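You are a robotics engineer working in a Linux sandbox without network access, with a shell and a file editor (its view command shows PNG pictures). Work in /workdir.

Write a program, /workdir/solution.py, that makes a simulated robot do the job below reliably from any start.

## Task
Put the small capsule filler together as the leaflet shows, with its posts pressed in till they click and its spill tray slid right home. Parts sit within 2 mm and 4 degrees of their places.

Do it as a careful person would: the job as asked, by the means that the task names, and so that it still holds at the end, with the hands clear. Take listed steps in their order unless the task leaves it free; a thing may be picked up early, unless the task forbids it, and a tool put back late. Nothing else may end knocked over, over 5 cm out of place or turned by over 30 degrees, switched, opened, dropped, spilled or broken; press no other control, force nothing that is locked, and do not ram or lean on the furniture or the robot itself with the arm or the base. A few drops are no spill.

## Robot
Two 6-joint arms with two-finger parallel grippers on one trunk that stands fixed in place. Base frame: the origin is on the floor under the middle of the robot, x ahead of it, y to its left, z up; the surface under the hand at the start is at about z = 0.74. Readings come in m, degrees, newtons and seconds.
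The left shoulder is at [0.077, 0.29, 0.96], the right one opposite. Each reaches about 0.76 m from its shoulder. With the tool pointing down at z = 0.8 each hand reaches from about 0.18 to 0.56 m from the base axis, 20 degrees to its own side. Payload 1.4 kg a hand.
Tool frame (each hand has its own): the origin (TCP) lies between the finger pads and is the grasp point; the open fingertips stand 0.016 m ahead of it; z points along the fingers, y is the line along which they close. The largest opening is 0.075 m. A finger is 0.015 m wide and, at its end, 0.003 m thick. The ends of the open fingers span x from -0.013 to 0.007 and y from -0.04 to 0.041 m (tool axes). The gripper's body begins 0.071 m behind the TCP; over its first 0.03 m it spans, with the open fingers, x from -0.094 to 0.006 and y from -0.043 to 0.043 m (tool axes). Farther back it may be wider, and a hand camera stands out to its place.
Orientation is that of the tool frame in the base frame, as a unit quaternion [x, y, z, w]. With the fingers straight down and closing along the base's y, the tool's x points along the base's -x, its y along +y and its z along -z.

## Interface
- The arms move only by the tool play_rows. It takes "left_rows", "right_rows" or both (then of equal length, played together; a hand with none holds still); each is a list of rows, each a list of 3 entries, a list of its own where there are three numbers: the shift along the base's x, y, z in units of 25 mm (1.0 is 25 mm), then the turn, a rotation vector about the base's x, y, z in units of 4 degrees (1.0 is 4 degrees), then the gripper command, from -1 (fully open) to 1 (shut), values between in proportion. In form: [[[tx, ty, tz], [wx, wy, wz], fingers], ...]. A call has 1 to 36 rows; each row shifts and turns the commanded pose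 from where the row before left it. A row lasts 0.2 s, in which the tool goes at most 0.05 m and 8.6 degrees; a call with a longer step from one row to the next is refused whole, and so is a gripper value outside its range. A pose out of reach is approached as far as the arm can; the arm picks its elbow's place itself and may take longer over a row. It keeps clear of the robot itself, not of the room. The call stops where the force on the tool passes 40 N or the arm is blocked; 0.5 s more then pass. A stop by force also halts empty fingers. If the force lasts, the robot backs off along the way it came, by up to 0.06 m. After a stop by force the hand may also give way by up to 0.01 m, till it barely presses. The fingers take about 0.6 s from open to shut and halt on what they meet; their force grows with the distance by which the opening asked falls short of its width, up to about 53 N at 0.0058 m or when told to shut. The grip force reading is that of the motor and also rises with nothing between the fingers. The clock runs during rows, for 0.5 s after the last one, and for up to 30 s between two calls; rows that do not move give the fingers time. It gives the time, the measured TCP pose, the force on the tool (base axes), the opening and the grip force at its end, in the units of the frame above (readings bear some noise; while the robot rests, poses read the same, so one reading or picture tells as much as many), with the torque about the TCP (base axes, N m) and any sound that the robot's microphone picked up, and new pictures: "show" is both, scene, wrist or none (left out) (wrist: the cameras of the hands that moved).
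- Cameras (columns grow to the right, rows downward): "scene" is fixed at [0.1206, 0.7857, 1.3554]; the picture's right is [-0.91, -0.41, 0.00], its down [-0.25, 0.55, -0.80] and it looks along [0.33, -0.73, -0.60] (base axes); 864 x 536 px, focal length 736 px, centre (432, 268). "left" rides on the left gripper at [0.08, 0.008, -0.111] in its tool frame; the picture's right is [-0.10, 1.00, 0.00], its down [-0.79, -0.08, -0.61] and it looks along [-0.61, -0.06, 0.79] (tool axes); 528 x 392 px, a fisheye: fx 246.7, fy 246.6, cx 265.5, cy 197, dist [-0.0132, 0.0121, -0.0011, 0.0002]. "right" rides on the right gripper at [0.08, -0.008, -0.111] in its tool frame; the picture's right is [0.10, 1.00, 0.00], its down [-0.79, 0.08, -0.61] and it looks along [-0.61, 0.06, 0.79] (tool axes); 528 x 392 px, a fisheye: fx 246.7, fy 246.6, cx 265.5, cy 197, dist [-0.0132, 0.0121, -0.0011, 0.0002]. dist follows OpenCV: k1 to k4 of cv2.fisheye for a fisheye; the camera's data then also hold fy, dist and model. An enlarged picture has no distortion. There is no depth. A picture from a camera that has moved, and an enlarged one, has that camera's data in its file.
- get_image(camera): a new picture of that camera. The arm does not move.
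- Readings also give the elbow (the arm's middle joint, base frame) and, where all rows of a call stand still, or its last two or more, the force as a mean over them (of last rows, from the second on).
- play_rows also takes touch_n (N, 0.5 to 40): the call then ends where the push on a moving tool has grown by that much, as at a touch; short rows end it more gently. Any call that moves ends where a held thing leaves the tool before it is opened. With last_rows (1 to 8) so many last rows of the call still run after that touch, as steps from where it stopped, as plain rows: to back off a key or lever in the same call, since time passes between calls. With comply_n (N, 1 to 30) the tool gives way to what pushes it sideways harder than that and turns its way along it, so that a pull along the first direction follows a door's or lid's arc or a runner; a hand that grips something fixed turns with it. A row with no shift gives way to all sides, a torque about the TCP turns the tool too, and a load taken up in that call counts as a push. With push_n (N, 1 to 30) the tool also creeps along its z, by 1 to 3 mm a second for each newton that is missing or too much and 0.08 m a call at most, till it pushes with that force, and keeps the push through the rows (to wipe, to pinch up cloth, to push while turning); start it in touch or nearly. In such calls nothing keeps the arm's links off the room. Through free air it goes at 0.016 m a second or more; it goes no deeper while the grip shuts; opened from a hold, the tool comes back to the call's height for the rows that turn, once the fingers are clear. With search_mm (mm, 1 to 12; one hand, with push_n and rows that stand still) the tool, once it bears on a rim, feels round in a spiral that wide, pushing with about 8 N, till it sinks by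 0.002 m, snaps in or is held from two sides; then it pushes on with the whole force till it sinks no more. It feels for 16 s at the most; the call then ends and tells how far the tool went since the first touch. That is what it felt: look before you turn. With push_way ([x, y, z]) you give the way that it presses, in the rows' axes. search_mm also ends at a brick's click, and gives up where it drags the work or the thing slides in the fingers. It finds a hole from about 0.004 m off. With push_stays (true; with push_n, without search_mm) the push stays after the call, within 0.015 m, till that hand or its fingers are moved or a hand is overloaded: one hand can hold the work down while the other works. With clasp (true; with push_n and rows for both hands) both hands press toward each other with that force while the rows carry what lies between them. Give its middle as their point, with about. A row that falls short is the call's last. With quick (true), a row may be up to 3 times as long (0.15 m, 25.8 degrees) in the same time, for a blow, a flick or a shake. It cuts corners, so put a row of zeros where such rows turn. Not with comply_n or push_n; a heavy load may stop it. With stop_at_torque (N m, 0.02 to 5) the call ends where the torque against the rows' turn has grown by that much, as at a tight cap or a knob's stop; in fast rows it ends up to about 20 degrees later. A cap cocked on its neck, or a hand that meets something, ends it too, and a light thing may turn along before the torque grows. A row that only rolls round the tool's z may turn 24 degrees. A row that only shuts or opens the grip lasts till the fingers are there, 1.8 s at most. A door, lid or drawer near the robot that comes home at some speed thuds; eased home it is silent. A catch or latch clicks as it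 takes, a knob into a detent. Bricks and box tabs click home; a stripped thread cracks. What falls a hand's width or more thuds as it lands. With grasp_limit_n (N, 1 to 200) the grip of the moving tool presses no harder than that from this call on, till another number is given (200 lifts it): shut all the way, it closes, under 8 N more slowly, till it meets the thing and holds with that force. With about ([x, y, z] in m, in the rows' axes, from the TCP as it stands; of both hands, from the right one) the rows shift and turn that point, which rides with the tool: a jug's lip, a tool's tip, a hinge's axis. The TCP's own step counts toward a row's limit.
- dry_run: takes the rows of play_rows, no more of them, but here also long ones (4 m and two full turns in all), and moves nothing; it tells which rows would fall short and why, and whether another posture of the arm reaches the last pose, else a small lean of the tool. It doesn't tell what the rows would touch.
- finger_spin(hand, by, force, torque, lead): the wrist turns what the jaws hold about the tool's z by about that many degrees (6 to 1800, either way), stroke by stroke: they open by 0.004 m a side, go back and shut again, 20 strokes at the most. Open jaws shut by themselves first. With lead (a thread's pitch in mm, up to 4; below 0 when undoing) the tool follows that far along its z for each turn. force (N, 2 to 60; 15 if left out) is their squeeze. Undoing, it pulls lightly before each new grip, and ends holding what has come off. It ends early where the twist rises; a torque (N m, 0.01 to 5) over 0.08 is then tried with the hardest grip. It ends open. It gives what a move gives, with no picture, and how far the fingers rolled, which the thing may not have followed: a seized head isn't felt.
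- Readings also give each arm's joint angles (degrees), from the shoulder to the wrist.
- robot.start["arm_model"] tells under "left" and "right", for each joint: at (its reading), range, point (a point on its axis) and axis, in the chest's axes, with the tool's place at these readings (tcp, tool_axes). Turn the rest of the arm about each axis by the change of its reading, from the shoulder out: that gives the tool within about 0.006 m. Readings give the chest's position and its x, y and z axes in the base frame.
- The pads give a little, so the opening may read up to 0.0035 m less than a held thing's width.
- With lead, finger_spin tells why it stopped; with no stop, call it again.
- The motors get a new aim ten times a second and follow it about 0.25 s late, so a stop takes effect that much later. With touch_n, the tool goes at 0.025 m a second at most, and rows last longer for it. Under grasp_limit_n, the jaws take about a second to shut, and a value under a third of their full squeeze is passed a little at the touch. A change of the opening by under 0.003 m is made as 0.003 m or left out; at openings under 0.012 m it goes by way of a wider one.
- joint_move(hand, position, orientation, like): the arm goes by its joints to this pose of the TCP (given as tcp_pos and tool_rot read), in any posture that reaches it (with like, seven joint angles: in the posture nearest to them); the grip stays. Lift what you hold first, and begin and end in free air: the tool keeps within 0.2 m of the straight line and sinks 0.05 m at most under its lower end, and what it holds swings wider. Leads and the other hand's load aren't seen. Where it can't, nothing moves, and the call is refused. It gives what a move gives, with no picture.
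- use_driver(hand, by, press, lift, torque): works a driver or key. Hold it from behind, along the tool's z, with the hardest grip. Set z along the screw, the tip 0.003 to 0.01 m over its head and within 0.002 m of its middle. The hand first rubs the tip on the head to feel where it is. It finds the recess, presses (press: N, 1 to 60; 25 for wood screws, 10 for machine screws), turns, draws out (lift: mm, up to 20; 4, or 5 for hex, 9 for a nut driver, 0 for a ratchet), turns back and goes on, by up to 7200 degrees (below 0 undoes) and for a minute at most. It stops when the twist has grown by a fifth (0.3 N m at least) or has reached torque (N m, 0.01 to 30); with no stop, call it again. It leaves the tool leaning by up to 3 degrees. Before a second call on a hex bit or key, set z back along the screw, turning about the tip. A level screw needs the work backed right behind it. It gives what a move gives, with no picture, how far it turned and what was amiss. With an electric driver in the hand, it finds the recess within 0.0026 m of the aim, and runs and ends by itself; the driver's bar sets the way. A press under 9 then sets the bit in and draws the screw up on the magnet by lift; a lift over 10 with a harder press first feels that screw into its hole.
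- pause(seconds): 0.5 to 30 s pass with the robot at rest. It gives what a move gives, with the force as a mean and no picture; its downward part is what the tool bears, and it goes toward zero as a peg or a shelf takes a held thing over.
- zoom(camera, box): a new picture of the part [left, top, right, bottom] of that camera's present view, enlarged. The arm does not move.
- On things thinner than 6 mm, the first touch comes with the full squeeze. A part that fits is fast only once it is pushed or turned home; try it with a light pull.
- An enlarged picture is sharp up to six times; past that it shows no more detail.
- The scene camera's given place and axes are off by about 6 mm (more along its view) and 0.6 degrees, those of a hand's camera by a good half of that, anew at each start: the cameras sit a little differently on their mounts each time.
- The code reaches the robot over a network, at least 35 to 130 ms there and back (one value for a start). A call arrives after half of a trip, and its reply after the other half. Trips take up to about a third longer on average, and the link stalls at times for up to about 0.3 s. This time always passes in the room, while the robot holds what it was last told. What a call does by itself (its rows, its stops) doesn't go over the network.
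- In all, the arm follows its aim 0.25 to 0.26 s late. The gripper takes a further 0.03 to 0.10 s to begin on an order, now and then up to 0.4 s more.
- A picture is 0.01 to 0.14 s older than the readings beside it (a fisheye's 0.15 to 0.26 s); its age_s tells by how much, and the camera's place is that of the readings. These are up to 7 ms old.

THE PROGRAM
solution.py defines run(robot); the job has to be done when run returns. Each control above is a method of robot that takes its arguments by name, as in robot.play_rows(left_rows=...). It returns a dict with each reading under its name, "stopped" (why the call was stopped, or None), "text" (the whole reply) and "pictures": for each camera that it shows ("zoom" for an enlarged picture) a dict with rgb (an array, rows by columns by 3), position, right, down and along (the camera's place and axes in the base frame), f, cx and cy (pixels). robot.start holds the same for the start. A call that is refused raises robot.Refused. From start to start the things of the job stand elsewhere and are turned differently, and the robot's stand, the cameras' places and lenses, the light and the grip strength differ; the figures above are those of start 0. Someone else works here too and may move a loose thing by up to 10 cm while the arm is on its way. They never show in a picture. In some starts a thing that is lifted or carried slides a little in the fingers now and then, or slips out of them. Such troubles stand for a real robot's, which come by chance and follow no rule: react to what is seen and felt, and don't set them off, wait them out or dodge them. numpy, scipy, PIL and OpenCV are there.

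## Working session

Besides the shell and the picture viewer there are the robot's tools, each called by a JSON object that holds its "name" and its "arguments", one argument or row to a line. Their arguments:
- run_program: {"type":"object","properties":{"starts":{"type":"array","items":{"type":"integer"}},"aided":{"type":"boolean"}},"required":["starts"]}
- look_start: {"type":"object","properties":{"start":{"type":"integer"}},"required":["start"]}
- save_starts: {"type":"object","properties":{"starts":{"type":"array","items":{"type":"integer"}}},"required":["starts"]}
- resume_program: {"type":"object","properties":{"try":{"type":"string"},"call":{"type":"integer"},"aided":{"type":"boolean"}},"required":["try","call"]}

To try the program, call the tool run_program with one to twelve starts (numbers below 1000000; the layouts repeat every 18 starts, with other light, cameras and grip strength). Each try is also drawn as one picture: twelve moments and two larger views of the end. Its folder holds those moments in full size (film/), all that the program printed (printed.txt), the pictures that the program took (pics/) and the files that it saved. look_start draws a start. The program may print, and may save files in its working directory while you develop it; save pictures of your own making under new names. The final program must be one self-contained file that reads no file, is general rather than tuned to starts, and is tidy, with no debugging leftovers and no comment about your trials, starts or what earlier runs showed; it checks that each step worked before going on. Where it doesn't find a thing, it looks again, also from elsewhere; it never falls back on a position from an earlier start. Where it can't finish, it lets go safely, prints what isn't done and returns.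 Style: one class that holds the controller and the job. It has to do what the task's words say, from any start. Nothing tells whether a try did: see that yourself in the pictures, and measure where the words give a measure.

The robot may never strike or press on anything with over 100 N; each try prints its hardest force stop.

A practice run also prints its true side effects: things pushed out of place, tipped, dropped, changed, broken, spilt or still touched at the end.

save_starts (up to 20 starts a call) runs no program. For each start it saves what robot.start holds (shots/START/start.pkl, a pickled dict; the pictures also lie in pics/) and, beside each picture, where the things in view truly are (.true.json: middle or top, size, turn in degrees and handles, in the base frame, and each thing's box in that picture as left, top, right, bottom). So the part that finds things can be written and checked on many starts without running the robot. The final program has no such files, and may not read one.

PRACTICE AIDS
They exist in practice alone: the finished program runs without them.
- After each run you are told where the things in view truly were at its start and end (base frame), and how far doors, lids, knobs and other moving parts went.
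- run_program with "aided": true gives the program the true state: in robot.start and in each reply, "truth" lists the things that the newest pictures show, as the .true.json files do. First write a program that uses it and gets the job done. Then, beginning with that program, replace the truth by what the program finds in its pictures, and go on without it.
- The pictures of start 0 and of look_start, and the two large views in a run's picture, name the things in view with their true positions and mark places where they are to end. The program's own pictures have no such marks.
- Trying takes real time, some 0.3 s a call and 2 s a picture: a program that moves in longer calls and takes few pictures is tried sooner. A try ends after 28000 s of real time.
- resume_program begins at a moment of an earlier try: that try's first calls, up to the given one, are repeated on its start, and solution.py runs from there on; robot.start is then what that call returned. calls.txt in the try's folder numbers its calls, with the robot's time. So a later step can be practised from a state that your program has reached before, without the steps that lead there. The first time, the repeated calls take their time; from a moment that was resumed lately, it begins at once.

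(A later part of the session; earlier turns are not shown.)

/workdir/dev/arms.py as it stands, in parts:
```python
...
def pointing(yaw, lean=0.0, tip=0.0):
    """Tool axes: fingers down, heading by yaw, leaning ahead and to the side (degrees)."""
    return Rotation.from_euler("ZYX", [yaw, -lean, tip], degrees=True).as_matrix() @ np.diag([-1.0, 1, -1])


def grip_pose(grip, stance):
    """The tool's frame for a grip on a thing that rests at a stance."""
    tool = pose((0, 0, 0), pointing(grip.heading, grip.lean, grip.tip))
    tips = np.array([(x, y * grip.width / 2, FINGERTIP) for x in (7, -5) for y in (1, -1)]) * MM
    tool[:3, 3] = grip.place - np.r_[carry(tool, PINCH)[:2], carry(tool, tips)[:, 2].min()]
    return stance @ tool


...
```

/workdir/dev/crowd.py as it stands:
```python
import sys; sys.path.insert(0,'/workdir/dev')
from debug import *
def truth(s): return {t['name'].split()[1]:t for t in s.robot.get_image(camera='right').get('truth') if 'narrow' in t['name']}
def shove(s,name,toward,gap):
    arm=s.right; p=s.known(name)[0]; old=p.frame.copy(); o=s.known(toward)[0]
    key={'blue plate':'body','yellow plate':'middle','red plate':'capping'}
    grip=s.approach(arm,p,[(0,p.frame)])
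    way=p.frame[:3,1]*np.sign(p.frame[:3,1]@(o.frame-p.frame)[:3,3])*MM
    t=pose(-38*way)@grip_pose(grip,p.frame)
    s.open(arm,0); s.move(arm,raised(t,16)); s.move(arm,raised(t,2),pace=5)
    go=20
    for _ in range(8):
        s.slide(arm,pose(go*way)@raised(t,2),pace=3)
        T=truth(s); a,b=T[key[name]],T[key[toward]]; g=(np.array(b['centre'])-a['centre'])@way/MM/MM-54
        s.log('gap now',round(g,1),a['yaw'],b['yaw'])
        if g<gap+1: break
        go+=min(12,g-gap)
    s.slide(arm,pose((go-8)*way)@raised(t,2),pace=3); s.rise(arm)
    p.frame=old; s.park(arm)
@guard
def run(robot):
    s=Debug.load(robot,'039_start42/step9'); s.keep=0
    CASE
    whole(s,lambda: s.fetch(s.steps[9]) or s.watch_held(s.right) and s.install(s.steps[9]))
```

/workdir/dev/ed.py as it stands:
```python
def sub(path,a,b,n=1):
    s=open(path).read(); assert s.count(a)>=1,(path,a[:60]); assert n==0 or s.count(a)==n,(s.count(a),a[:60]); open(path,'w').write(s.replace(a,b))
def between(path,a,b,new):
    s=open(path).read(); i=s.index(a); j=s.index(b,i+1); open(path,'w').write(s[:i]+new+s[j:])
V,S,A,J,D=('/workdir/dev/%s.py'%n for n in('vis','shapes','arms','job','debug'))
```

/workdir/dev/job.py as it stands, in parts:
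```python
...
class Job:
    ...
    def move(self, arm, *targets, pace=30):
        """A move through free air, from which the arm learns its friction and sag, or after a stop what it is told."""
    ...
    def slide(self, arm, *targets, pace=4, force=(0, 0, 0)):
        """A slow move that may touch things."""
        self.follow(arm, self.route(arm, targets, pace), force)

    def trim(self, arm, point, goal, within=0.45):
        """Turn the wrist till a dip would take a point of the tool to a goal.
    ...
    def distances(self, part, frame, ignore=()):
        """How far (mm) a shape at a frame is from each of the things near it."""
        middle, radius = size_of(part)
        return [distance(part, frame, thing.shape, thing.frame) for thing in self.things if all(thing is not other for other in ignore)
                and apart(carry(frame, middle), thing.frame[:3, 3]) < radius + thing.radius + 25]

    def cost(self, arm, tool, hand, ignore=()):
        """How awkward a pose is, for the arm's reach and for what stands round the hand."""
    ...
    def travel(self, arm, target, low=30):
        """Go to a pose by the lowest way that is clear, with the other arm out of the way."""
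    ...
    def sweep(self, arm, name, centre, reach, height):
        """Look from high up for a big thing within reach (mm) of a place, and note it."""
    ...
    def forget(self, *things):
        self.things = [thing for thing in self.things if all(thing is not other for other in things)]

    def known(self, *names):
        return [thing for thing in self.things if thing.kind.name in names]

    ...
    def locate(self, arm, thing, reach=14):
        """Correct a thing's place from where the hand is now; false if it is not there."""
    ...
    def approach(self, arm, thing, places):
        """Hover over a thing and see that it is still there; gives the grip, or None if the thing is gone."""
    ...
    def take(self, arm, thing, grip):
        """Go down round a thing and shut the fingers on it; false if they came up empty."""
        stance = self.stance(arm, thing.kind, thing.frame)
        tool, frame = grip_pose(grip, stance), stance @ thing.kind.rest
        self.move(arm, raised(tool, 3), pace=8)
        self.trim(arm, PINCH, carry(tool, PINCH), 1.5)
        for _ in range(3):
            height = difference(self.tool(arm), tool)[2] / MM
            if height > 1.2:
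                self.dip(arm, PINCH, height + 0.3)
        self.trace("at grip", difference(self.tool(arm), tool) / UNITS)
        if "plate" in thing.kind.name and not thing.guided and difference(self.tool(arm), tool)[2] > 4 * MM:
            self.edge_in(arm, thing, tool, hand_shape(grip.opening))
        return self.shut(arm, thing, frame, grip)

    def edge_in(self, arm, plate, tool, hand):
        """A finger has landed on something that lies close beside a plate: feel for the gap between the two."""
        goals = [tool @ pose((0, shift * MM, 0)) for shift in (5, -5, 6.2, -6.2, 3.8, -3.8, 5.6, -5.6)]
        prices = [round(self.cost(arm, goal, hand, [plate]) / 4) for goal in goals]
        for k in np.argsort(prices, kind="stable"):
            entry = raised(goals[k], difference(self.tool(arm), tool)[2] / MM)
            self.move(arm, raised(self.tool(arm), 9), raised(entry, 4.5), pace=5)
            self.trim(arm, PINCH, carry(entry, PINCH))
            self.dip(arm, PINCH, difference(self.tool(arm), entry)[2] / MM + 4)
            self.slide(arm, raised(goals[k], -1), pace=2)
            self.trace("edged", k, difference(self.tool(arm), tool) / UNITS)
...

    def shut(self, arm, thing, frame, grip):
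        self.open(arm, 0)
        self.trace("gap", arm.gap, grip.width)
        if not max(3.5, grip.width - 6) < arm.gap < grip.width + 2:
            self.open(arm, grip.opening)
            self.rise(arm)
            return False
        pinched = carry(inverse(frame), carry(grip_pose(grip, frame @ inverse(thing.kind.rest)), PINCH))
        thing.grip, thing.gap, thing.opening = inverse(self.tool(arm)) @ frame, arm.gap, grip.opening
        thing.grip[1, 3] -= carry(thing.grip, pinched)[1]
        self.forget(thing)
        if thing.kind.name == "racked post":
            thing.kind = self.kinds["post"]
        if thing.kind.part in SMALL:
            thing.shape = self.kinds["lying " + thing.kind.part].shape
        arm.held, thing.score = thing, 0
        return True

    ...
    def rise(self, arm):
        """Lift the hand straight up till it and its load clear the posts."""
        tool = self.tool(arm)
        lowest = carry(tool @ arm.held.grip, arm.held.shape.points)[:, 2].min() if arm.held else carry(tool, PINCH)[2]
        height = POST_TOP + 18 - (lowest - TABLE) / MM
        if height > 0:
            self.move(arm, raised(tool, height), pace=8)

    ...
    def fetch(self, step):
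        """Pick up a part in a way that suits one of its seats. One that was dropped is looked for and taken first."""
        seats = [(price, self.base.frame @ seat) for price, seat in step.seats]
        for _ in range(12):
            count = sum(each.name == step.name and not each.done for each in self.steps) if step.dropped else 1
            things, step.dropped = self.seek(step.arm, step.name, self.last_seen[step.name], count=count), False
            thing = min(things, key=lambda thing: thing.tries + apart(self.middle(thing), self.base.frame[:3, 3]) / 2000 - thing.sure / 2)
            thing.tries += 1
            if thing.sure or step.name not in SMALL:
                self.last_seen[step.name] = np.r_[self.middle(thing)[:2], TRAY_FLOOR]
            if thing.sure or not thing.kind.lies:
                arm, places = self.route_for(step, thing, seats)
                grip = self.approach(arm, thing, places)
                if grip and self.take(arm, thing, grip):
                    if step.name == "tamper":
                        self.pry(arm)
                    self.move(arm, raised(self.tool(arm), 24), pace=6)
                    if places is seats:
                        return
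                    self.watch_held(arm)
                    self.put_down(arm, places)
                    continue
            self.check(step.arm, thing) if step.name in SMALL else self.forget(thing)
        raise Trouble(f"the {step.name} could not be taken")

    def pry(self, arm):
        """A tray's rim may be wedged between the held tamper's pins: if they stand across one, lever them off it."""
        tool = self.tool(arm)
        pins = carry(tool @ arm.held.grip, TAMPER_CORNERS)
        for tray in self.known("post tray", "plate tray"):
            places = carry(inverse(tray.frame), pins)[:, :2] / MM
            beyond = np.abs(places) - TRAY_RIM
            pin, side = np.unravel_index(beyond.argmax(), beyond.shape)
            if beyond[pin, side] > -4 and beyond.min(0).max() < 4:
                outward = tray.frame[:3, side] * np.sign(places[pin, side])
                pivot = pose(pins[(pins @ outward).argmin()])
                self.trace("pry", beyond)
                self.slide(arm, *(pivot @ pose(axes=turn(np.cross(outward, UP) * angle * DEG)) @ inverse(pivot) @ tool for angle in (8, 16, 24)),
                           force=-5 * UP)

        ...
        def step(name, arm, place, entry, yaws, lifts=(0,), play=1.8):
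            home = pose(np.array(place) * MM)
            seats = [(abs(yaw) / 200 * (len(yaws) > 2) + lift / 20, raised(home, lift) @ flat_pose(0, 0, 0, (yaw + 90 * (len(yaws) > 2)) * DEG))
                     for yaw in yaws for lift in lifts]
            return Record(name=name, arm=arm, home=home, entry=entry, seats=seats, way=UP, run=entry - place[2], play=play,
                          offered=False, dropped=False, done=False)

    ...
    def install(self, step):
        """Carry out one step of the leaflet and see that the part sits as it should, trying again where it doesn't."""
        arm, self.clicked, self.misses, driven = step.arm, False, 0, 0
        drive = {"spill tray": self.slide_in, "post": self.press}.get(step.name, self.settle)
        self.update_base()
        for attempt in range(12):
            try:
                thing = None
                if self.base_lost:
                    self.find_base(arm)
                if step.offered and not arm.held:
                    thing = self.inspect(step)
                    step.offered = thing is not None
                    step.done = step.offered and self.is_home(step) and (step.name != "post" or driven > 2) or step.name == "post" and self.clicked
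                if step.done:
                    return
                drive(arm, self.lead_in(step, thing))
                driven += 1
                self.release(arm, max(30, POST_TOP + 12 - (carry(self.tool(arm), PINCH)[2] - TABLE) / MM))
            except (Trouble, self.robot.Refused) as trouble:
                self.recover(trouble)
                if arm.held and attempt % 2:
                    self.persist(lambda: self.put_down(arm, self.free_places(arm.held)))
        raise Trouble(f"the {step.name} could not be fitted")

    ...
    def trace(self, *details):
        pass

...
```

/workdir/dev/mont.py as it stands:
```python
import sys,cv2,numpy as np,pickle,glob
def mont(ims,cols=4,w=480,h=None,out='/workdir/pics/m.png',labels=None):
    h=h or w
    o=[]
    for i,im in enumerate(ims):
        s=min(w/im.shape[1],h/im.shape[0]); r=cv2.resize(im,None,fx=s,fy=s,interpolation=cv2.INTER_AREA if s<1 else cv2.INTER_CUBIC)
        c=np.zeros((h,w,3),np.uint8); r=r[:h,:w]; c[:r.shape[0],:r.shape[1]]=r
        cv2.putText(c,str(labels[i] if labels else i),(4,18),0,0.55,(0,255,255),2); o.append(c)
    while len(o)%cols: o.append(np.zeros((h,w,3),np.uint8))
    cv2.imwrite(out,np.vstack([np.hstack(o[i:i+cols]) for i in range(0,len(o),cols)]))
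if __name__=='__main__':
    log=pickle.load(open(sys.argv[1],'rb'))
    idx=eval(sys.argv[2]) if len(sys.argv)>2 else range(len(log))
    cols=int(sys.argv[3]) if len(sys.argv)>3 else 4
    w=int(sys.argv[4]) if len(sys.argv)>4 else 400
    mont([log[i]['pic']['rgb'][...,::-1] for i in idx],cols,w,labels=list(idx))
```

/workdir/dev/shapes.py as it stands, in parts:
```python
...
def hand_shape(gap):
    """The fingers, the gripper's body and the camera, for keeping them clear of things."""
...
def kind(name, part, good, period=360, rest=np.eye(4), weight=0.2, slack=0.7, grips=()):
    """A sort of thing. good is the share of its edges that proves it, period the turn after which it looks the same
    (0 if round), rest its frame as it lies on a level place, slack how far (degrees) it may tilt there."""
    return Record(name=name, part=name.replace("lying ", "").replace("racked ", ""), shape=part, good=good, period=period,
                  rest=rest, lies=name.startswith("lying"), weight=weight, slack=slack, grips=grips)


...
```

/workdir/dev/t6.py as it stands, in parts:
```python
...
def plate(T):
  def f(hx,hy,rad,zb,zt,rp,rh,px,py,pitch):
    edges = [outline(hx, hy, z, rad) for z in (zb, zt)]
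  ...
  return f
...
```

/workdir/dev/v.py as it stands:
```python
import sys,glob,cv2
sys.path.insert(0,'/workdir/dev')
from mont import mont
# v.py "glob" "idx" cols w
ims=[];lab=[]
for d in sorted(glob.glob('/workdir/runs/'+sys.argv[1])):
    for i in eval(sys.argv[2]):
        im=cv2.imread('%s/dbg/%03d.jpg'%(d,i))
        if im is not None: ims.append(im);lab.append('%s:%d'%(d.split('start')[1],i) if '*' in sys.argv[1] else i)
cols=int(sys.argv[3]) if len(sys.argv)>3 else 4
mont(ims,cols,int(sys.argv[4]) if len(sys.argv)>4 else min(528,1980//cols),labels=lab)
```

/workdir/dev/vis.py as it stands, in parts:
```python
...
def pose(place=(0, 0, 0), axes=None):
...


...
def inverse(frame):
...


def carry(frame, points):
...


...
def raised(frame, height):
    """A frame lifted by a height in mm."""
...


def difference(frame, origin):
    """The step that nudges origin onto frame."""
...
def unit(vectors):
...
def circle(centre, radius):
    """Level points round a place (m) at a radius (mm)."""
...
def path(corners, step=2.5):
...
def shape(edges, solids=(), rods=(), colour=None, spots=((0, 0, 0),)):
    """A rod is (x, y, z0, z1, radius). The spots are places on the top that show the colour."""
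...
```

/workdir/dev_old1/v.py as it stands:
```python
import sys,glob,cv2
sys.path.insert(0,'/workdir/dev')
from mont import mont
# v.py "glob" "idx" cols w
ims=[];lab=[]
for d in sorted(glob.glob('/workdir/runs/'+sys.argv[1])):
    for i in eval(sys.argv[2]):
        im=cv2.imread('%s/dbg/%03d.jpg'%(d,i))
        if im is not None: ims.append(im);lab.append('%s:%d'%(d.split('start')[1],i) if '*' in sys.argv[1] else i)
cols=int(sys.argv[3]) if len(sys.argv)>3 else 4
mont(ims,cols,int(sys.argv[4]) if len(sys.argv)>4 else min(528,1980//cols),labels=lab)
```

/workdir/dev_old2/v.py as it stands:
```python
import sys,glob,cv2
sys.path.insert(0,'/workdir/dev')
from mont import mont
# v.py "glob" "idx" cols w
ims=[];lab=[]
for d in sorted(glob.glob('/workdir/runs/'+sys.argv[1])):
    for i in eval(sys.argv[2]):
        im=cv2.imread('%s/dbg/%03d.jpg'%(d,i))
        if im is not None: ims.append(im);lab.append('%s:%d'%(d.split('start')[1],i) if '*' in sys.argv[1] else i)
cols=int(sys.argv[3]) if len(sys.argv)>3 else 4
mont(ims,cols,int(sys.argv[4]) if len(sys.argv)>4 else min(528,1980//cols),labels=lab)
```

```bash
cd /workdir; cut -c1-140 runs/042_start42/log.txt | head -48; tail -2 runs/042_start42/log.txt
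```

```text
[416] grip blue plate 6.2 0 8
[419] #1 blue plate 0.77 0.77 0.49 (373.4 -386.4 743.5 yaw 85.9 tilt 0.9) 431 f455 x79..449 y3..529
[421] #2 blue plate 0.73 0.73 0.72 (372.9 -386.8 743.6 yaw 85.9 tilt 1.0) 431 f483 x84..444 y2..529
[426] gap now 28.1 -94.0 -94.0
[428] gap now 17.1 -93.0 -94.0
[430] gap now 10.1 -93.0 -94.0
[432] gap now 9.1 -93.0 -94.0
[434] gap now 6.1 -93.0 -94.0
[436] gap now 4.1 -93.0 -94.0
[439] grip blue plate 3.73 0 8
[441] #3 blue plate 0.34 0.20 0.20 (386.4 -387.1 743.3 yaw 86.9 tilt 0.7) 409 f446 x77..448 y5..530
[443] #4 blue plate 0.79 0.79 0.79 0.54 0.54 (396.8 -388.6 742.5 yaw 86.7 tilt 0.9) 469 f458 x-34..564 y-149..516
[443] relay 13.87 [inf, np.float64(21.64044560357624)]
[443] grip blue plate 13.87 0 0
[445] #5 blue plate 0.69 0.69 0.47 (398.4 -388.1 743.9 yaw 86.9 tilt 1.1) 429 f453 x94..434 y2..530
[447] #6 blue plate 0.69 0.69 0.69 (399.0 -386.1 743.9 yaw 87.1 tilt 1.2) 415 f470 x102..424 y2..529
[448] trim 0 [-5.83 -0.69]
[449] trim 1 [-5.67 -1.09]
[450] trim 2 [-4.59 -1.09]
[451] trim 3 [-4.5 -1.4]
[452] trim 4 [-4.46 -1.3 ]
[453] trim 5 [-4.18 -1.79]
[454] trim 6 [-4.15 -2.3 ]
[455] trim 7 [-4.09 -1.98]
[456] trim 8 [-4.  -1.9]
[460] at grip [ 0.1  -2.    7.38 -0.69 -0.24 -0.49]
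[461] trim 0 [-1.83  0.38]
[462] trim 1 [-0.02  0.65]
[463] trim 2 [-0.22  1.06]
[464] trim 3 [-0.11 -0.61]
[465] trim 4 [-0.05 -0.2 ]
[467] edged 2 [-6.02 -0.06  7.55  0.01 -0.12  0.13]
[468] trim 0 [-2.72 -0.74]
[469] trim 1 [0.42 0.22]
[471] edged 0 [-3.91 -0.36  7.25  0.12 -0.2  -0.16]
[472] trim 0 [-4.13  0.12]
[473] trim 1 [3.52 0.12]
[474] trim 2 [0.19 0.5 ]
[476] edged 1 [ 6.18 -0.51  7.48 -0.06 -0.02  0.03]
[477] trim 0 [-2.29 -0.64]
[478] trim 1 [0.83 0.18]
[479] trim 2 [-0.45 -0.17]
[481] edged 3 [ 6.48 -0.31  7.49 -0.22 -0.06  0.04]
[482] trim 0 [-4.66  0.02]
[483] trim 1 [-1.16 -0.22]
[484] trim 2 [-1.27 -0.36]
[485] trim 3 [ 0.33 -0.39]
[487] edged 4 [-2.73  0.68  7.51 -0.21 -0.58 -0.01]
[713] DONE
[717] VERDICT BAD n=13 worst=428.7 [('narrow middle plate', [77.9, 329.4, -42.5], 0), ('narrow capping plate', [220.7, 203.1, -51.0], 0), ('narrow tamper', [270.1, 328.6, -53.0], 0)] cpu 22 real 334 sim 1344
```

```bash
cd /workdir; grep -E "edged|gap|TROUBLE|#.*(blue|yellow)" runs/042_start42/log.txt | cut -c1-120 | sed -n 16,80p; python3 dev/v.py "042_start42" "[5,6]" 2 700
```

```text
[481] edged 3 [ 6.48 -0.31  7.49 -0.22 -0.06  0.04]
[487] edged 4 [-2.73  0.68  7.51 -0.21 -0.58 -0.01]
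[493] edged 5 [ 4.87 -0.28  7.54 -0.53 -0.18  0.25]
[501] edged 6 [-4.82  0.65  7.38  0.27 -0.61  0.04]
[506] edged 7 [ 6.38 -1.33  7.3  -0.14 -0.2  -0.02]
[507] gap 0.0 54
[511] #7 blue plate 0.82 0.82 0.82 0.58 0.55 (414.1 -387.2 742.6 yaw 86.9 tilt 0.8) 469 f458 x-34..562 y-149..514
[513] #8 blue plate 0.76 0.51 0.48 (415.3 -387.9 743.5 yaw 87.0 tilt 0.9) 431 f450 x77..451 y3..529
[515] #9 blue plate 0.74 0.74 0.74 (415.7 -386.9 743.4 yaw 87.2 tilt 1.0) 431 f479 x84..443 y4..530
[533] edged 0 [-3.9   0.38  7.49  0.21 -0.32  0.1 ]
[539] edged 1 [ 5.94 -0.58  7.26  0.16  0.23 -0.03]
[545] edged 2 [-5.2   0.48  7.58  0.17 -0.26 -0.08]
[550] edged 3 [ 7.14 -0.77  7.36  0.11  0.26 -0.07]
[555] edged 4 [-3.18 -0.13  7.77  0.09 -0.23  0.15]
[560] edged 5 [ 4.5  -1.3   7.01  0.15 -0.02 -0.07]
[565] edged 6 [-4.9  -0.21  7.7   0.05 -0.35  0.02]
[571] edged 7 [ 6.72 -0.78  7.21  0.06 -0.01 -0.03]
[572] gap 0.0 54
[576] #10 blue plate 0.76 0.76 0.76 0.51 0.51 (424.0 -389.1 743.2 yaw 86.1 tilt 1.8) 469 f458 x-32..562 y-147..514
[578] #11 blue plate 0.73 0.46 0.45 (424.8 -388.7 743.4 yaw 86.3 tilt 0.9) 431 f452 x79..447 y4..530
[580] #12 blue plate 0.72 0.72 0.72 (425.2 -387.3 743.4 yaw 86.5 tilt 0.9) 431 f481 x84..443 y4..530
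[596] edged 0 [-4.39 -0.3   7.74 -0.06  0.02 -0.17]
[601] edged 1 [ 6.11 -0.88  7.25  0.02  0.1  -0.02]
[607] edged 2 [-5.12  0.7   7.55  0.17 -0.3  -0.05]
[614] edged 3 [ 7.42 -0.88  7.44  0.12  0.1  -0.02]
[619] edged 4 [-3.3  -0.1   7.65  0.18 -0.25 -0.21]
[626] edged 5 [ 5.59 -1.08  7.26  0.22 -0.06 -0.04]
[632] edged 6 [-4.92  0.38  7.64  0.28 -0.34  0.08]
[637] edged 7 [ 6.68 -1.89  7.25  0.28 -0.01 -0.12]
[638] gap 0.0 54
[642] #13 blue plate 0.79 0.79 0.79 0.79 0.53 (424.7 -388.9 743.2 yaw 84.8 tilt 1.3) 469 f464 x-41..569 y-173..514
[644] #14 blue plate 0.77 0.77 0.49 (425.8 -389.0 743.6 yaw 84.9 tilt 1.0) 431 f450 x78..450 y5..530
[646] #15 blue plate 0.74 0.74 0.73 (425.8 -388.4 743.7 yaw 85.0 tilt 1.0) 431 f482 x83..444 y4..529
[666] edged 1 [ 5.89 -1.46  7.27  0.43  0.19 -0.26]
[671] edged 3 [ 6.78 -1.28  7.39  0.53 -0.17 -0.15]
[677] edged 7 [ 5.59 -1.36  7.23  0.28 -0.12 -0.17]
[682] edged 0 [-4.56 -1.2   7.04  0.14 -0.32 -0.29]
[688] edged 2 [-8.12 -0.8  -0.6   0.44  0.31 -0.38]
[689] gap 53.0 54
[691] #16 held blue plate 0.66 (420.8 -389.7 767.4 yaw 84.9 tilt 1.0) 377 f448 x60..467 y2..531
[692] #17 held blue plate 0.66 (420.7 -389.7 767.4 yaw 84.9 tilt 1.0) 378 f445 x61..468 y3..531
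[694] #18 held blue plate 0.68 (352.2 -44.6 831.4 yaw 36.5 tilt 0.2) 378 f445 x60..468 y1..531
[697] #20 held blue plate 0.67 (341.7 -76.0 818.6 yaw 37.9 tilt 2.1) 377 f444 x60..467 y3..530
[700] #22 held blue plate 0.69 (343.0 -80.4 817.3 yaw 37.2 tilt 1.6) 378 f445 x61..468 y2..530
[707] #24 held blue plate 0.68 (346.0 -80.4 807.3 yaw 37.1 tilt 1.3) 377 f445 x60..467 y2..530
[713] #27 set blue plate 0.83 (345.9 -78.9 778.5 yaw -142.8 tilt 0.8) 360 f546 x93..433 y1..529
```

View /workdir/pics/m.png

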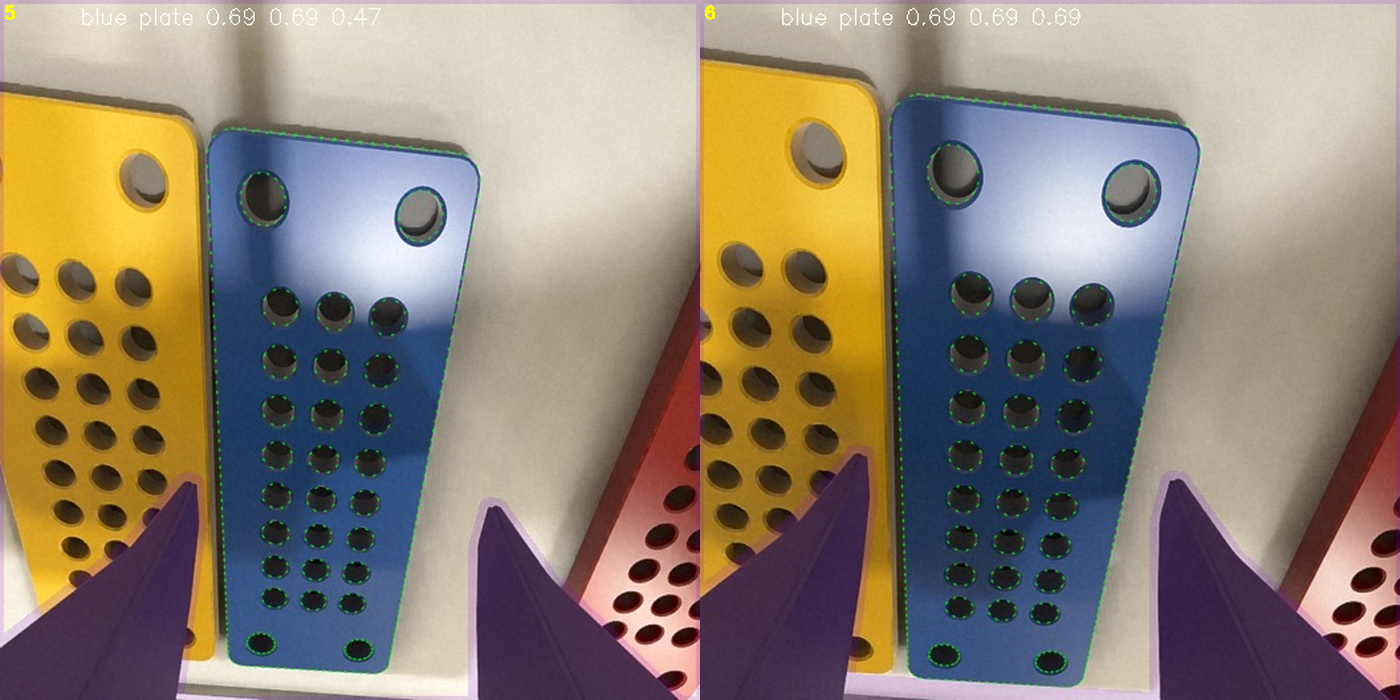

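```bash
cd /workdir; python3 - <<'E'
import sys; sys.path.insert(0,'dev')
from ed import *
between(J,'''        if "plate" in thing.kind.name and not thing.guided''','    def shut(','''        if "plate" in thing.kind.name and not thing.guided and difference(self.tool(arm), tool)[2] > 4 * MM:
            self.rise(arm)
            self.look_round(arm, thing)
            return False
        return self.shut(arm, thing, frame, grip)

    def look_round(self, arm, thing):
        """A finger has landed on something beside a thing: see where its neighbours are now."""
        for other in self.known(*BULKY):
            if other is not thing:
                self.forget(other)
                self.sweep(arm, other.kind.name, np.r_[other.frame[:2, 3], TRAY_FLOOR], 130, 200)

''')
sub(J,'''                grip = self.approach(arm, thing, places)
                if grip and self.take(arm, thing, grip):
                    if step.name == "tamper":''','''                grip = self.approach(arm, thing, places)
                if grip and attempt < 8 and "plate" in step.name and self.draw_aside(arm, thing, grip):
                    continue
                if grip and self.take(arm, thing, grip):
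                    if step.name == "tamper":''')
sub(J,'''        for _ in range(12):
            count = sum(''','''        for attempt in range(12):
            count = sum(''')
sub(J,'''    def pry(self, arm):''','''    def draw_aside(self, arm, plate, grip):
        """If a plate lies too near other things for a grip, hook a fingertip into one of its holes and drag it off; true if so."""
        hand, tool = hand_shape(grip.opening), grip_pose(grip, plate.frame)
        if min(self.distances(hand, tool, [plate, *self.known("post tray", "plate tray")]) + [99]) > 2:
            return False

        def crowding(shift):
            near = self.distances(hand, shift @ tool, [plate]) + self.distances(plate.shape, shift @ plate.frame, [plate])
            return np.exp(-np.array(near) / 5).sum()

        shift = min((pose(place) for place in circle(np.zeros(3), 20)), key=crowding)
        hole = np.r_[6 * MM, 0, plate.shape.spots[0, 2]]
        hooks = [pose(hole, pointing(yaw, lean)) @ pose(-np.array([corner, 0, FINGERTIP]) * MM)
                 for yaw in (0, 180) for lean, corner in ((30, 7), (-30, -5))]
        hook = min(hooks, key=lambda hook: self.cost(arm, plate.frame @ hook, hand_shape(0), [plate]))
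        arm.opening, corner = 0, carry(inverse(hook), hole)
        self.travel(arm, raised(plate.frame @ hook, 14))
        if self.locate(arm, plate):
            self.move(arm, raised(plate.frame @ hook, 4), pace=5)
            self.trim(arm, corner, carry(plate.frame, hole), 0.7)
            self.dip(arm, corner, difference(self.tool(arm), plate.frame @ hook)[2] / MM + 4)
            self.trace("hooked", difference(self.tool(arm), plate.frame @ hook) / UNITS)
            self.slide(arm, shift @ raised(plate.frame @ hook, -4), pace=2)
            self.trace("drawn", difference(self.tool(arm), plate.frame @ hook) / UNITS, shift[:3, 3] / MM)
            plate.frame = self.tool(arm) @ inverse(hook) if False else pose(0.6 * shift[:3, 3]) @ plate.frame
            self.rise(arm)
        return True

    def pry(self, arm):''')
sub(J,'plate.frame = self.tool(arm) @ inverse(hook) if False else pose(0.6 * shift[:3, 3]) @ plate.frame','plate.frame = pose(0.6 * shift[:3, 3]) @ plate.frame')
E
sed 's/CASE/shove(s,"blue plate","yellow plate",1)/' dev/crowd.py > solution.py
```

```text
(no output)
```

{"name": "resume_program", "arguments": {
  "try": "039_start42",
  "call": 416,
  "aided": true
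}}

```text
start 42: the program ran to its end; ended at 882 s after 96 calls; force stops 0; side effects: none; picture: runs/043_start42/film.png
truly, at the start (base frame, m): filler base middle [0.438, -0.152, 0.751], turned -65.0 degrees; spill tray middle [0.275, 0.143, 0.753], turned -128.0 degrees; spacer middle [0.479, 0.27, 0.753], turned 177.0 degrees; spacer middle [0.36, 0.187, 0.753], turned 163.0 degrees; spacer middle [0.446, 0.03, 0.749], turned 179.0 degrees; spacer middle [0.51, 0.27, 0.749], turned 144.0 degrees; narrow body plate middle [0.375, -0.379, 0.748], turned -94.0 degrees; narrow middle plate middle [0.457, -0.384, 0.748], turned -94.0 degrees; narrow capping plate middle [0.293, -0.373, 0.75], turned -94.0 degrees; narrow tamper middle [0.329, -0.503, 0.761], turned -27.0 degrees; guide post middle [0.445, 0.259, 0.777], turned -90.0 degrees; guide post middle [0.445, 0.203, 0.777], turned -90.0 degrees; guide post middle [0.445, 0.147, 0.777], turned -90.0 degrees; guide post middle [0.445, 0.091, 0.777], turned -90.0 degrees; plate tray middle [0.372, -0.415, 0.744], turned -94.0 degrees; post tray middle [0.36, 0.175, 0.747], turned -90.0 degrees
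truly, at the end (base frame, m): filler base middle [0.348, -0.078, 0.751], turned -143.0 degrees; spill tray middle [0.34, -0.067, 0.765], turned -142.0 degrees; spacer middle [0.387, -0.027, 0.768], turned 130.0 degrees; spacer middle [0.289, -0.103, 0.768], turned 141.0 degrees; spacer middle [0.308, -0.128, 0.768], turned 152.0 degrees; narrow body plate middle [0.348, -0.078, 0.782], turned 37.0 degrees; narrow middle plate middle [0.458, -0.384, 0.748], turned -93.0 degrees; narrow capping plate middle [0.293, -0.373, 0.75], turned -94.0 degrees; narrow tamper middle [0.329, -0.503, 0.761], turned -27.0 degrees; guide post middle [0.407, -0.053, 0.78], turned -132.0 degrees; guide post middle [0.308, -0.128, 0.78], turned -127.0 degrees; guide post middle [0.388, -0.027, 0.78], turned -121.0 degrees; guide post middle [0.289, -0.103, 0.78], turned -112.0 degrees; plate tray middle [0.372, -0.415, 0.744], turned -94.0 degrees; post tray middle [0.36, 0.175, 0.747], turned -90.0 degrees; green t-shirt middle [0.455, 0.701, 0.781], its own corners (two of the hem, then the upper outer ends) [[0.319, 0.745, 0.742], [0.455, 0.72, 0.741], [0.369, 0.624, 0.743], [0.385, 0.78, 0.741]], the middle of its top edge [0.594, 0.692, 0.749], 13% lying open
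```

```bash
cd /workdir; grep -v "trim\|assembly\|in hand\|held" runs/043_start42/log.txt | cut -c1-140 | head -48
```

```text
[416] grip blue plate 6.2 0 8
[419] #1 blue plate 0.77 0.77 0.51 (373.3 -386.4 743.7 yaw 86.0 tilt 0.9) 431 f451 x79..450 y4..528
[421] #2 blue plate 0.73 0.73 0.73 (373.1 -386.9 743.6 yaw 85.9 tilt 1.0) 431 f478 x85..442 y5..529
[426] gap now 26.2 -93.0 -94.0
[428] gap now 19.2 -93.0 -94.0
[430] gap now 9.1 -93.0 -94.0
[432] gap now 5.1 -93.0 -94.0
[434] gap now 0.1 -93.0 -93.0
[437] grip blue plate 3.73 0 8
[439] #3 blue plate 0.20 0.20 0.11 (378.6 -387.0 743.4 yaw 86.3 tilt 0.6) 422 f453 x77..451 y3..529
[441] #4 blue plate 0.82 0.82 0.82 0.59 0.55 (401.0 -389.2 742.7 yaw 86.2 tilt 0.9) 470 f458 x-36..563 y-152..515
[441] relay 13.24 [inf, np.float64(21.12467063877502)]
[441] grip blue plate 13.24 0 0
[443] #5 blue plate 0.71 0.71 0.52 (402.7 -388.9 744.1 yaw 86.5 tilt 1.2) 429 f456 x95..432 y4..528
[445] #6 blue plate 0.70 0.70 0.70 (403.1 -387.2 743.8 yaw 86.7 tilt 1.1) 409 f469 x102..427 y2..528
[448] #7 blue plate 0.81 0.81 0.61 (403.3 -383.8 743.4 yaw 86.6 tilt 0.1) 376 f492 x3..525 y3..528
[451] hooked [-1.62 -0.17 -2.75 -0.12  0.28  0.01]
[452] drawn [-8.08  2.95 -1.44 -0.33 -2.49 -0.3 ] [-19.62   3.9    0.  ]
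[453] grip blue plate 7.89 180 8
[455] #8 blue plate 0.79 0.79 0.52 (397.2 -386.0 743.5 yaw 87.3 tilt 0.1) 432 f457 x78..449 y4..530
[457] #9 blue plate 0.76 0.76 0.76 (397.6 -386.6 743.4 yaw 87.3 tilt 0.2) 431 f481 x83..444 y3..530
[459] #10 blue plate 0.79 0.79 0.63 (398.4 -383.2 743.5 yaw 87.6 tilt 0.1) 376 f487 x4..523 y2..529
[463] hooked [-1.8   0.15 -2.35 -0.25  0.3   0.01]
[464] drawn [-13.03   3.05  -1.76  -0.35  -1.4   -0.23] [-19.62   3.9    0.  ]
[465] grip blue plate 3.99 180 8
[467] #11 blue plate 0.79 0.79 0.53 (387.4 -384.8 743.4 yaw 89.0 tilt 0.2) 431 f449 x77..448 y3..530
[469] #12 blue plate 0.75 0.75 0.75 (387.7 -385.5 743.4 yaw 89.0 tilt 0.3) 431 f479 x84..444 y4..529
[471] #13 blue plate 0.79 0.79 0.61 (388.2 -382.4 743.5 yaw 89.2 tilt 0.2) 377 f483 x6..518 y2..528
[475] hooked [-0.85 -0.09 -1.98 -0.33  0.04 -0.27]
[476] drawn [-5.56 -7.74  0.42  0.25 -2.26  0.18] [-16.63 -11.11   0.  ]
[477] grip blue plate 3.11 180 8
[479] #14 blue plate 0.77 0.77 0.77 (386.1 -387.0 743.4 yaw 89.2 tilt 0.1) 430 f446 x79..448 y3..530
[481] #15 blue plate 0.76 0.76 0.76 (386.5 -385.3 743.4 yaw 89.4 tilt 0.2) 431 f482 x83..444 y3..529
[483] at grip [ 0.41  0.93  0.95  0.17 -0.    0.43]
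[484] gap 53.0 54
[487] bring 0.32
[499] lined up 36.0 [-0.64 -0.21 38.13 -0.3   0.29  0.18]
[500] dipped 36.0 [ 0.63 -0.34 32.57 -0.35 -0.3   0.16]
[501] lowered 28.0 [ 0.13 -1.24 28.13 -0.15  0.02  0.11]
[504] lowered 1 [ 0.07 -0.81  0.56 -0.04 -0.07  0.13]
[508] #27 set blue plate 0.84 (345.7 -79.1 778.8 yaw -142.7 tilt 0.8) 359 f490 x95..431 y3..528
[508] lies [ 0.75  0.1  -0.06 -0.18 -0.26 -0.07]
[508] DONE
[512] VERDICT BAD n=13 worst=428.7 [('narrow middle plate', [96.3, 310.6, -42.5], 0), ('narrow capping plate', [221.5, 202.5, -51.0], 0), ('
```

```bash
cd /workdir; python3 - <<'E'
import sys; sys.path.insert(0,'dev')
from ed import *
sub(J,'circle(np.zeros(3), 20))','circle(np.zeros(3), 17))')
sub(J,'self.slide(arm, shift @ raised(plate.frame @ hook, -4), pace=2)','self.slide(arm, shift @ raised(plate.frame @ hook, -3.5), pace=2, force=3 * unit(shift[:3, 3]))')
sub(J,'plate.frame = pose(0.6 * shift[:3, 3]) @ plate.frame','plate.frame = shift @ plate.frame')
E
sed 's/CASE/shove(s,"yellow plate","blue plate",1)/' dev/crowd.py > solution.py
```

```text
(no output)
```

{"name": "resume_program", "arguments": {
  "try": "039_start42",
  "call": 416,
  "aided": true
}}

```text
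start 42: the program ran to its end; ended at 1016 s after 174 calls; force stops 0; side effects: none; picture: runs/044_start42/film.png
truly, at the start (base frame, m): filler base middle [0.438, -0.152, 0.751], turned -65.0 degrees; spill tray middle [0.275, 0.143, 0.753], turned -128.0 degrees; spacer middle [0.479, 0.27, 0.753], turned 177.0 degrees; spacer middle [0.36, 0.187, 0.753], turned 163.0 degrees; spacer middle [0.446, 0.03, 0.749], turned 179.0 degrees; spacer middle [0.51, 0.27, 0.749], turned 144.0 degrees; narrow body plate middle [0.375, -0.379, 0.748], turned -94.0 degrees; narrow middle plate middle [0.457, -0.384, 0.748], turned -94.0 degrees; narrow capping plate middle [0.293, -0.373, 0.75], turned -94.0 degrees; narrow tamper middle [0.329, -0.503, 0.761], turned -27.0 degrees; guide post middle [0.445, 0.259, 0.777], turned -90.0 degrees; guide post middle [0.445, 0.203, 0.777], turned -90.0 degrees; guide post middle [0.445, 0.147, 0.777], turned -90.0 degrees; guide post middle [0.445, 0.091, 0.777], turned -90.0 degrees; plate tray middle [0.372, -0.415, 0.744], turned -94.0 degrees; post tray middle [0.36, 0.175, 0.747], turned -90.0 degrees
truly, at the end (base frame, m): filler base middle [0.348, -0.078, 0.751], turned -143.0 degrees; spill tray middle [0.34, -0.067, 0.765], turned -142.0 degrees; spacer middle [0.387, -0.027, 0.768], turned 130.0 degrees; spacer middle [0.289, -0.103, 0.768], turned 141.0 degrees; spacer middle [0.308, -0.128, 0.768], turned 152.0 degrees; narrow body plate middle [0.348, -0.078, 0.782], turned 37.0 degrees; narrow middle plate middle [0.426, -0.383, 0.748], turned -94.0 degrees; narrow capping plate middle [0.293, -0.373, 0.75], turned -94.0 degrees; narrow tamper middle [0.329, -0.503, 0.761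], turned -27.0 degrees; guide post middle [0.407, -0.053, 0.78], turned -132.0 degrees; guide post middle [0.308, -0.128, 0.78], turned -127.0 degrees; guide post middle [0.388, -0.027, 0.78], turned -121.0 degrees; guide post middle [0.289, -0.103, 0.78], turned -112.0 degrees; plate tray middle [0.373, -0.415, 0.744], turned -94.0 degrees; post tray middle [0.36, 0.175, 0.747], turned -90.0 degrees; green t-shirt middle [0.455, 0.701, 0.781], its own corners (two of the hem, then the upper outer ends) [[0.319, 0.745, 0.742], [0.455, 0.72, 0.741], [0.369, 0.624, 0.743], [0.385, 0.78, 0.741]], the middle of its top edge [0.594, 0.692, 0.749], 13% lying open
```

```bash
cd /workdir; grep -v "trim\|assembly\|in hand\|held" runs/044_start42/log.txt | cut -c1-120 | head -48
```

```text
[416] grip yellow plate 11.07 180 0
[419] #1 yellow plate 0.78 0.78 0.53 (455.9 -389.0 743.2 yaw 86.1 tilt 0.3) 429 f451 x95..432 y4..530
[421] #2 yellow plate 0.75 0.75 0.75 (455.8 -389.3 743.2 yaw 86.1 tilt 0.2) 429 f470 x103..424 y2..529
[426] gap now 22.2 -94.0 -94.0
[428] gap now 13.1 -94.0 -94.0
[430] gap now 4.1 -94.0 -94.0
[432] gap now 4.1 -94.0 -94.0
[434] gap now -0.9 -94.0 -94.0
[437] grip blue plate 3.73 0 8
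[439] #3 blue plate 0.77 0.77 0.50 (370.3 -386.3 743.7 yaw 86.0 tilt 0.9) 431 f453 x79..450 y4..529
[441] #4 blue plate 0.72 0.72 0.72 (370.1 -386.8 743.7 yaw 86.0 tilt 1.0) 431 f476 x85..442 y4..528
[454] at grip [-0.67  1.08  7.4  -0.04 -0.18 -0.15]
[457] #5 red plate 0.68 0.68 0.68 0.68 0.47 (288.6 -380.3 744.4 yaw 85.5 tilt 1.5) 468 f416 x-61..590 y-247..522
[459] #6 yellow plate 0.79 0.79 0.79 0.54 0.49 (424.7 -389.1 742.8 yaw 86.3 tilt 1.0) 468 f418 x-78..601 y-287..511
[461] #7 tamper 0.73 0.73 0.73 0.71 0.71 (323.3 -510.5 748.3 yaw 152.3 tilt 2.7) 236 f443 x-36..564 y-161..526
[463] #8 blue plate 0.79 0.79 0.79 0.58 0.54 (369.7 -384.2 743.2 yaw 86.1 tilt 0.7) 469 f458 x-35..564 y-150..516
[463] relay 12.2 [inf, np.float64(20.07455401660583)]
[463] grip blue plate 12.2 0 -8
[465] #9 blue plate 0.56 0.46 0.44 (371.1 -384.3 744.3 yaw 86.4 tilt 1.4) 410 f455 x107..421 y2..530
[467] #10 blue plate 0.53 0.53 0.53 (371.0 -384.2 744.4 yaw 86.3 tilt 1.4) 367 f461 x118..409 y4..529
[470] #11 blue plate 0.75 0.75 0.59 (371.1 -381.7 743.5 yaw 86.2 tilt 0.2) 386 f481 x4..520 y5..529
[475] hooked [-2.14 -0.38 -2.73  0.09  0.61  0.07]
[476] drawn [-18.92 -11.85   0.04  -0.85   1.34  -0.09] [-14.13  -9.44   0.  ]
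[477] grip blue plate 5.22 180 8
[479] #12 blue plate 0.72 0.72 0.50 (355.4 -391.4 743.5 yaw 87.9 tilt 0.5) 431 f451 x77..450 y2..530
[481] #13 blue plate 0.70 0.70 0.70 (355.1 -391.0 743.2 yaw 88.2 tilt 0.5) 431 f483 x83..443 y4..529
[483] #14 blue plate 0.74 0.74 0.51 (356.2 -388.7 743.4 yaw 88.1 tilt 0.2) 376 f478 x10..516 y6..529
[487] hooked [-1.77  1.01 -2.27 -0.32  0.54 -0.26]
[488] drawn [ 8.3  23.15 -1.22  1.04 -0.8   0.27] [ 3.32 16.67  0.  ]
[489] grip blue plate 5.64 180 8
[491] #15 blue plate 0.76 0.52 0.50 (361.6 -371.8 743.4 yaw 87.7 tilt 0.2) 431 f445 x79..448 y3..529
[493] #16 blue plate 0.71 0.71 0.71 (362.0 -371.2 743.5 yaw 87.8 tilt 0.3) 431 f480 x85..444 y3..529
[495] #17 blue plate 0.78 0.60 0.56 (362.3 -369.3 743.3 yaw 87.9 tilt 0.3) 378 f479 x9..518 y5..527
[499] hooked [-1.82  0.37 -1.96 -0.41  0.63  0.46]
[500] drawn [ -3.46 -21.52   0.39  -1.52   0.23  -0.08] [ -3.32 -16.67   0.  ]
[501] grip blue plate 6.05 180 8
[503] #18 blue plate 0.73 0.73 0.73 (361.4 -376.2 743.6 yaw 87.7 tilt 0.3) 430 f451 x78..449 y2..530
[503] grip blue plate 6.93 180 8
[505] #19 blue plate 0.75 0.75 0.52 (361.9 -374.2 743.8 yaw 88.0 tilt 0.3) 431 f457 x79..448 y5..529
[507] #20 blue plate 0.73 0.73 0.73 (361.6 -374.8 743.2 yaw 88.0 tilt 0.4) 431 f477 x84..443 y4..529
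[509] #21 blue plate 0.78 0.60 0.55 (362.1 -373.1 743.3 yaw 87.9 tilt 0.2) 374 f481 x7..519 y4..529
[513] hooked [-0.55  0.87 -2.3   0.06  0.03 -0.09]
[514] drawn [ -4.22 -24.02   0.84  -1.86   0.17  -0.49] [ -3.32 -16.67   0.  ]
[515] grip blue plate 5.98 180 8
[517] #22 blue plate 0.72 0.72 0.50 (360.4 -381.4 743.5 yaw 87.6 tilt 0.3) 430 f448 x80..446 y5..530
[517] grip blue plate 6.54 180 8
[519] #23 blue plate 0.74 0.74 0.52 (360.7 -380.1 743.7 yaw 87.9 tilt 0.5) 431 f444 x78..448 y2..530
[521] #24 blue plate 0.71 0.71 0.71 (360.7 -379.6 743.4 yaw 87.9 tilt 0.4) 431 f480 x83..443 y2..529
```

```bash
cd /workdir; ls dev; wc -l dev/*.py; grep -n "draw_aside\|def crowding\|def distances\|look_round" dev/*.py
```

```text
__pycache__
arms.py
build.py
cal0.pkl
cal0.py
cal1.py
collect.py
crowd.py
debug.py
dlib.py
drops.py
ed.py
fit0.py
geo1.py
geo2.py
geo3.py
good_038.py
head.txt
job.py
kin.py
models.py
mont.py
moved.py
off.py
old
pf.py
rect.py
shapes.py
sm.sh
t1.py
t10.py
t11.py
t12.py
t13.py
t14.py
t15.py
t16.py
t17.py
t18.py
t19.py
t2.py
t20.py
t21.py
t22.py
t23.py
t24.py
t25.py
t3.py
t4.py
t5.py
t6.py
t7.py
t8.py
t9.py
v.py
vis.py
vis_old.py
whole.py
   160 dev/arms.py
     9 dev/build.py
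    32 dev/cal0.py
    32 dev/cal1.py
    38 dev/collect.py
    24 dev/crowd.py
   108 dev/debug.py
    61 dev/dlib.py
     6 dev/drops.py
     5 dev/ed.py
    68 dev/fit0.py
    14 dev/geo1.py
    48 dev/geo2.py
    49 dev/geo3.py
  1804 dev/good_038.py
  1091 dev/job.py
    30 dev/kin.py
    40 dev/models.py
    16 dev/mont.py
    10 dev/moved.py
    11 dev/off.py
    26 dev/pf.py
    14 dev/rect.py
   160 dev/shapes.py
    16 dev/t1.py
    17 dev/t10.py
    11 dev/t11.py
    16 dev/t12.py
     7 dev/t13.py
    43 dev/t14.py
    22 dev/t15.py
    13 dev/t16.py
     9 dev/t17.py
    15 dev/t18.py
    11 dev/t19.py
    29 dev/t2.py
    14 dev/t20.py
    43 dev/t21.py
    28 dev/t22.py
     7 dev/t23.py
    17 dev/t24.py
    11 dev/t25.py
    21 dev/t3.py
    18 dev/t4.py
    13 dev/t5.py
    27 dev/t6.py
    16 dev/t7.py
    12 dev/t8.py
    13 dev/t9.py
    11 dev/v.py
   461 dev/vis.py
   300 dev/vis_old.py
     6 dev/whole.py
  5083 total
dev/good_038.py:931:    def distances(self, part, frame, ignore=()):
dev/job.py:142:    def distances(self, part, frame, ignore=()):
dev/job.py:518:            self.look_round(arm, thing)
dev/job.py:522:    def look_round(self, arm, thing):
dev/job.py:694:                if grip and attempt < 8 and "plate" in step.name and self.draw_aside(arm, thing, grip):
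dev/job.py:708:    def draw_aside(self, arm, plate, grip):
dev/job.py:714:        def crowding(shift):
```

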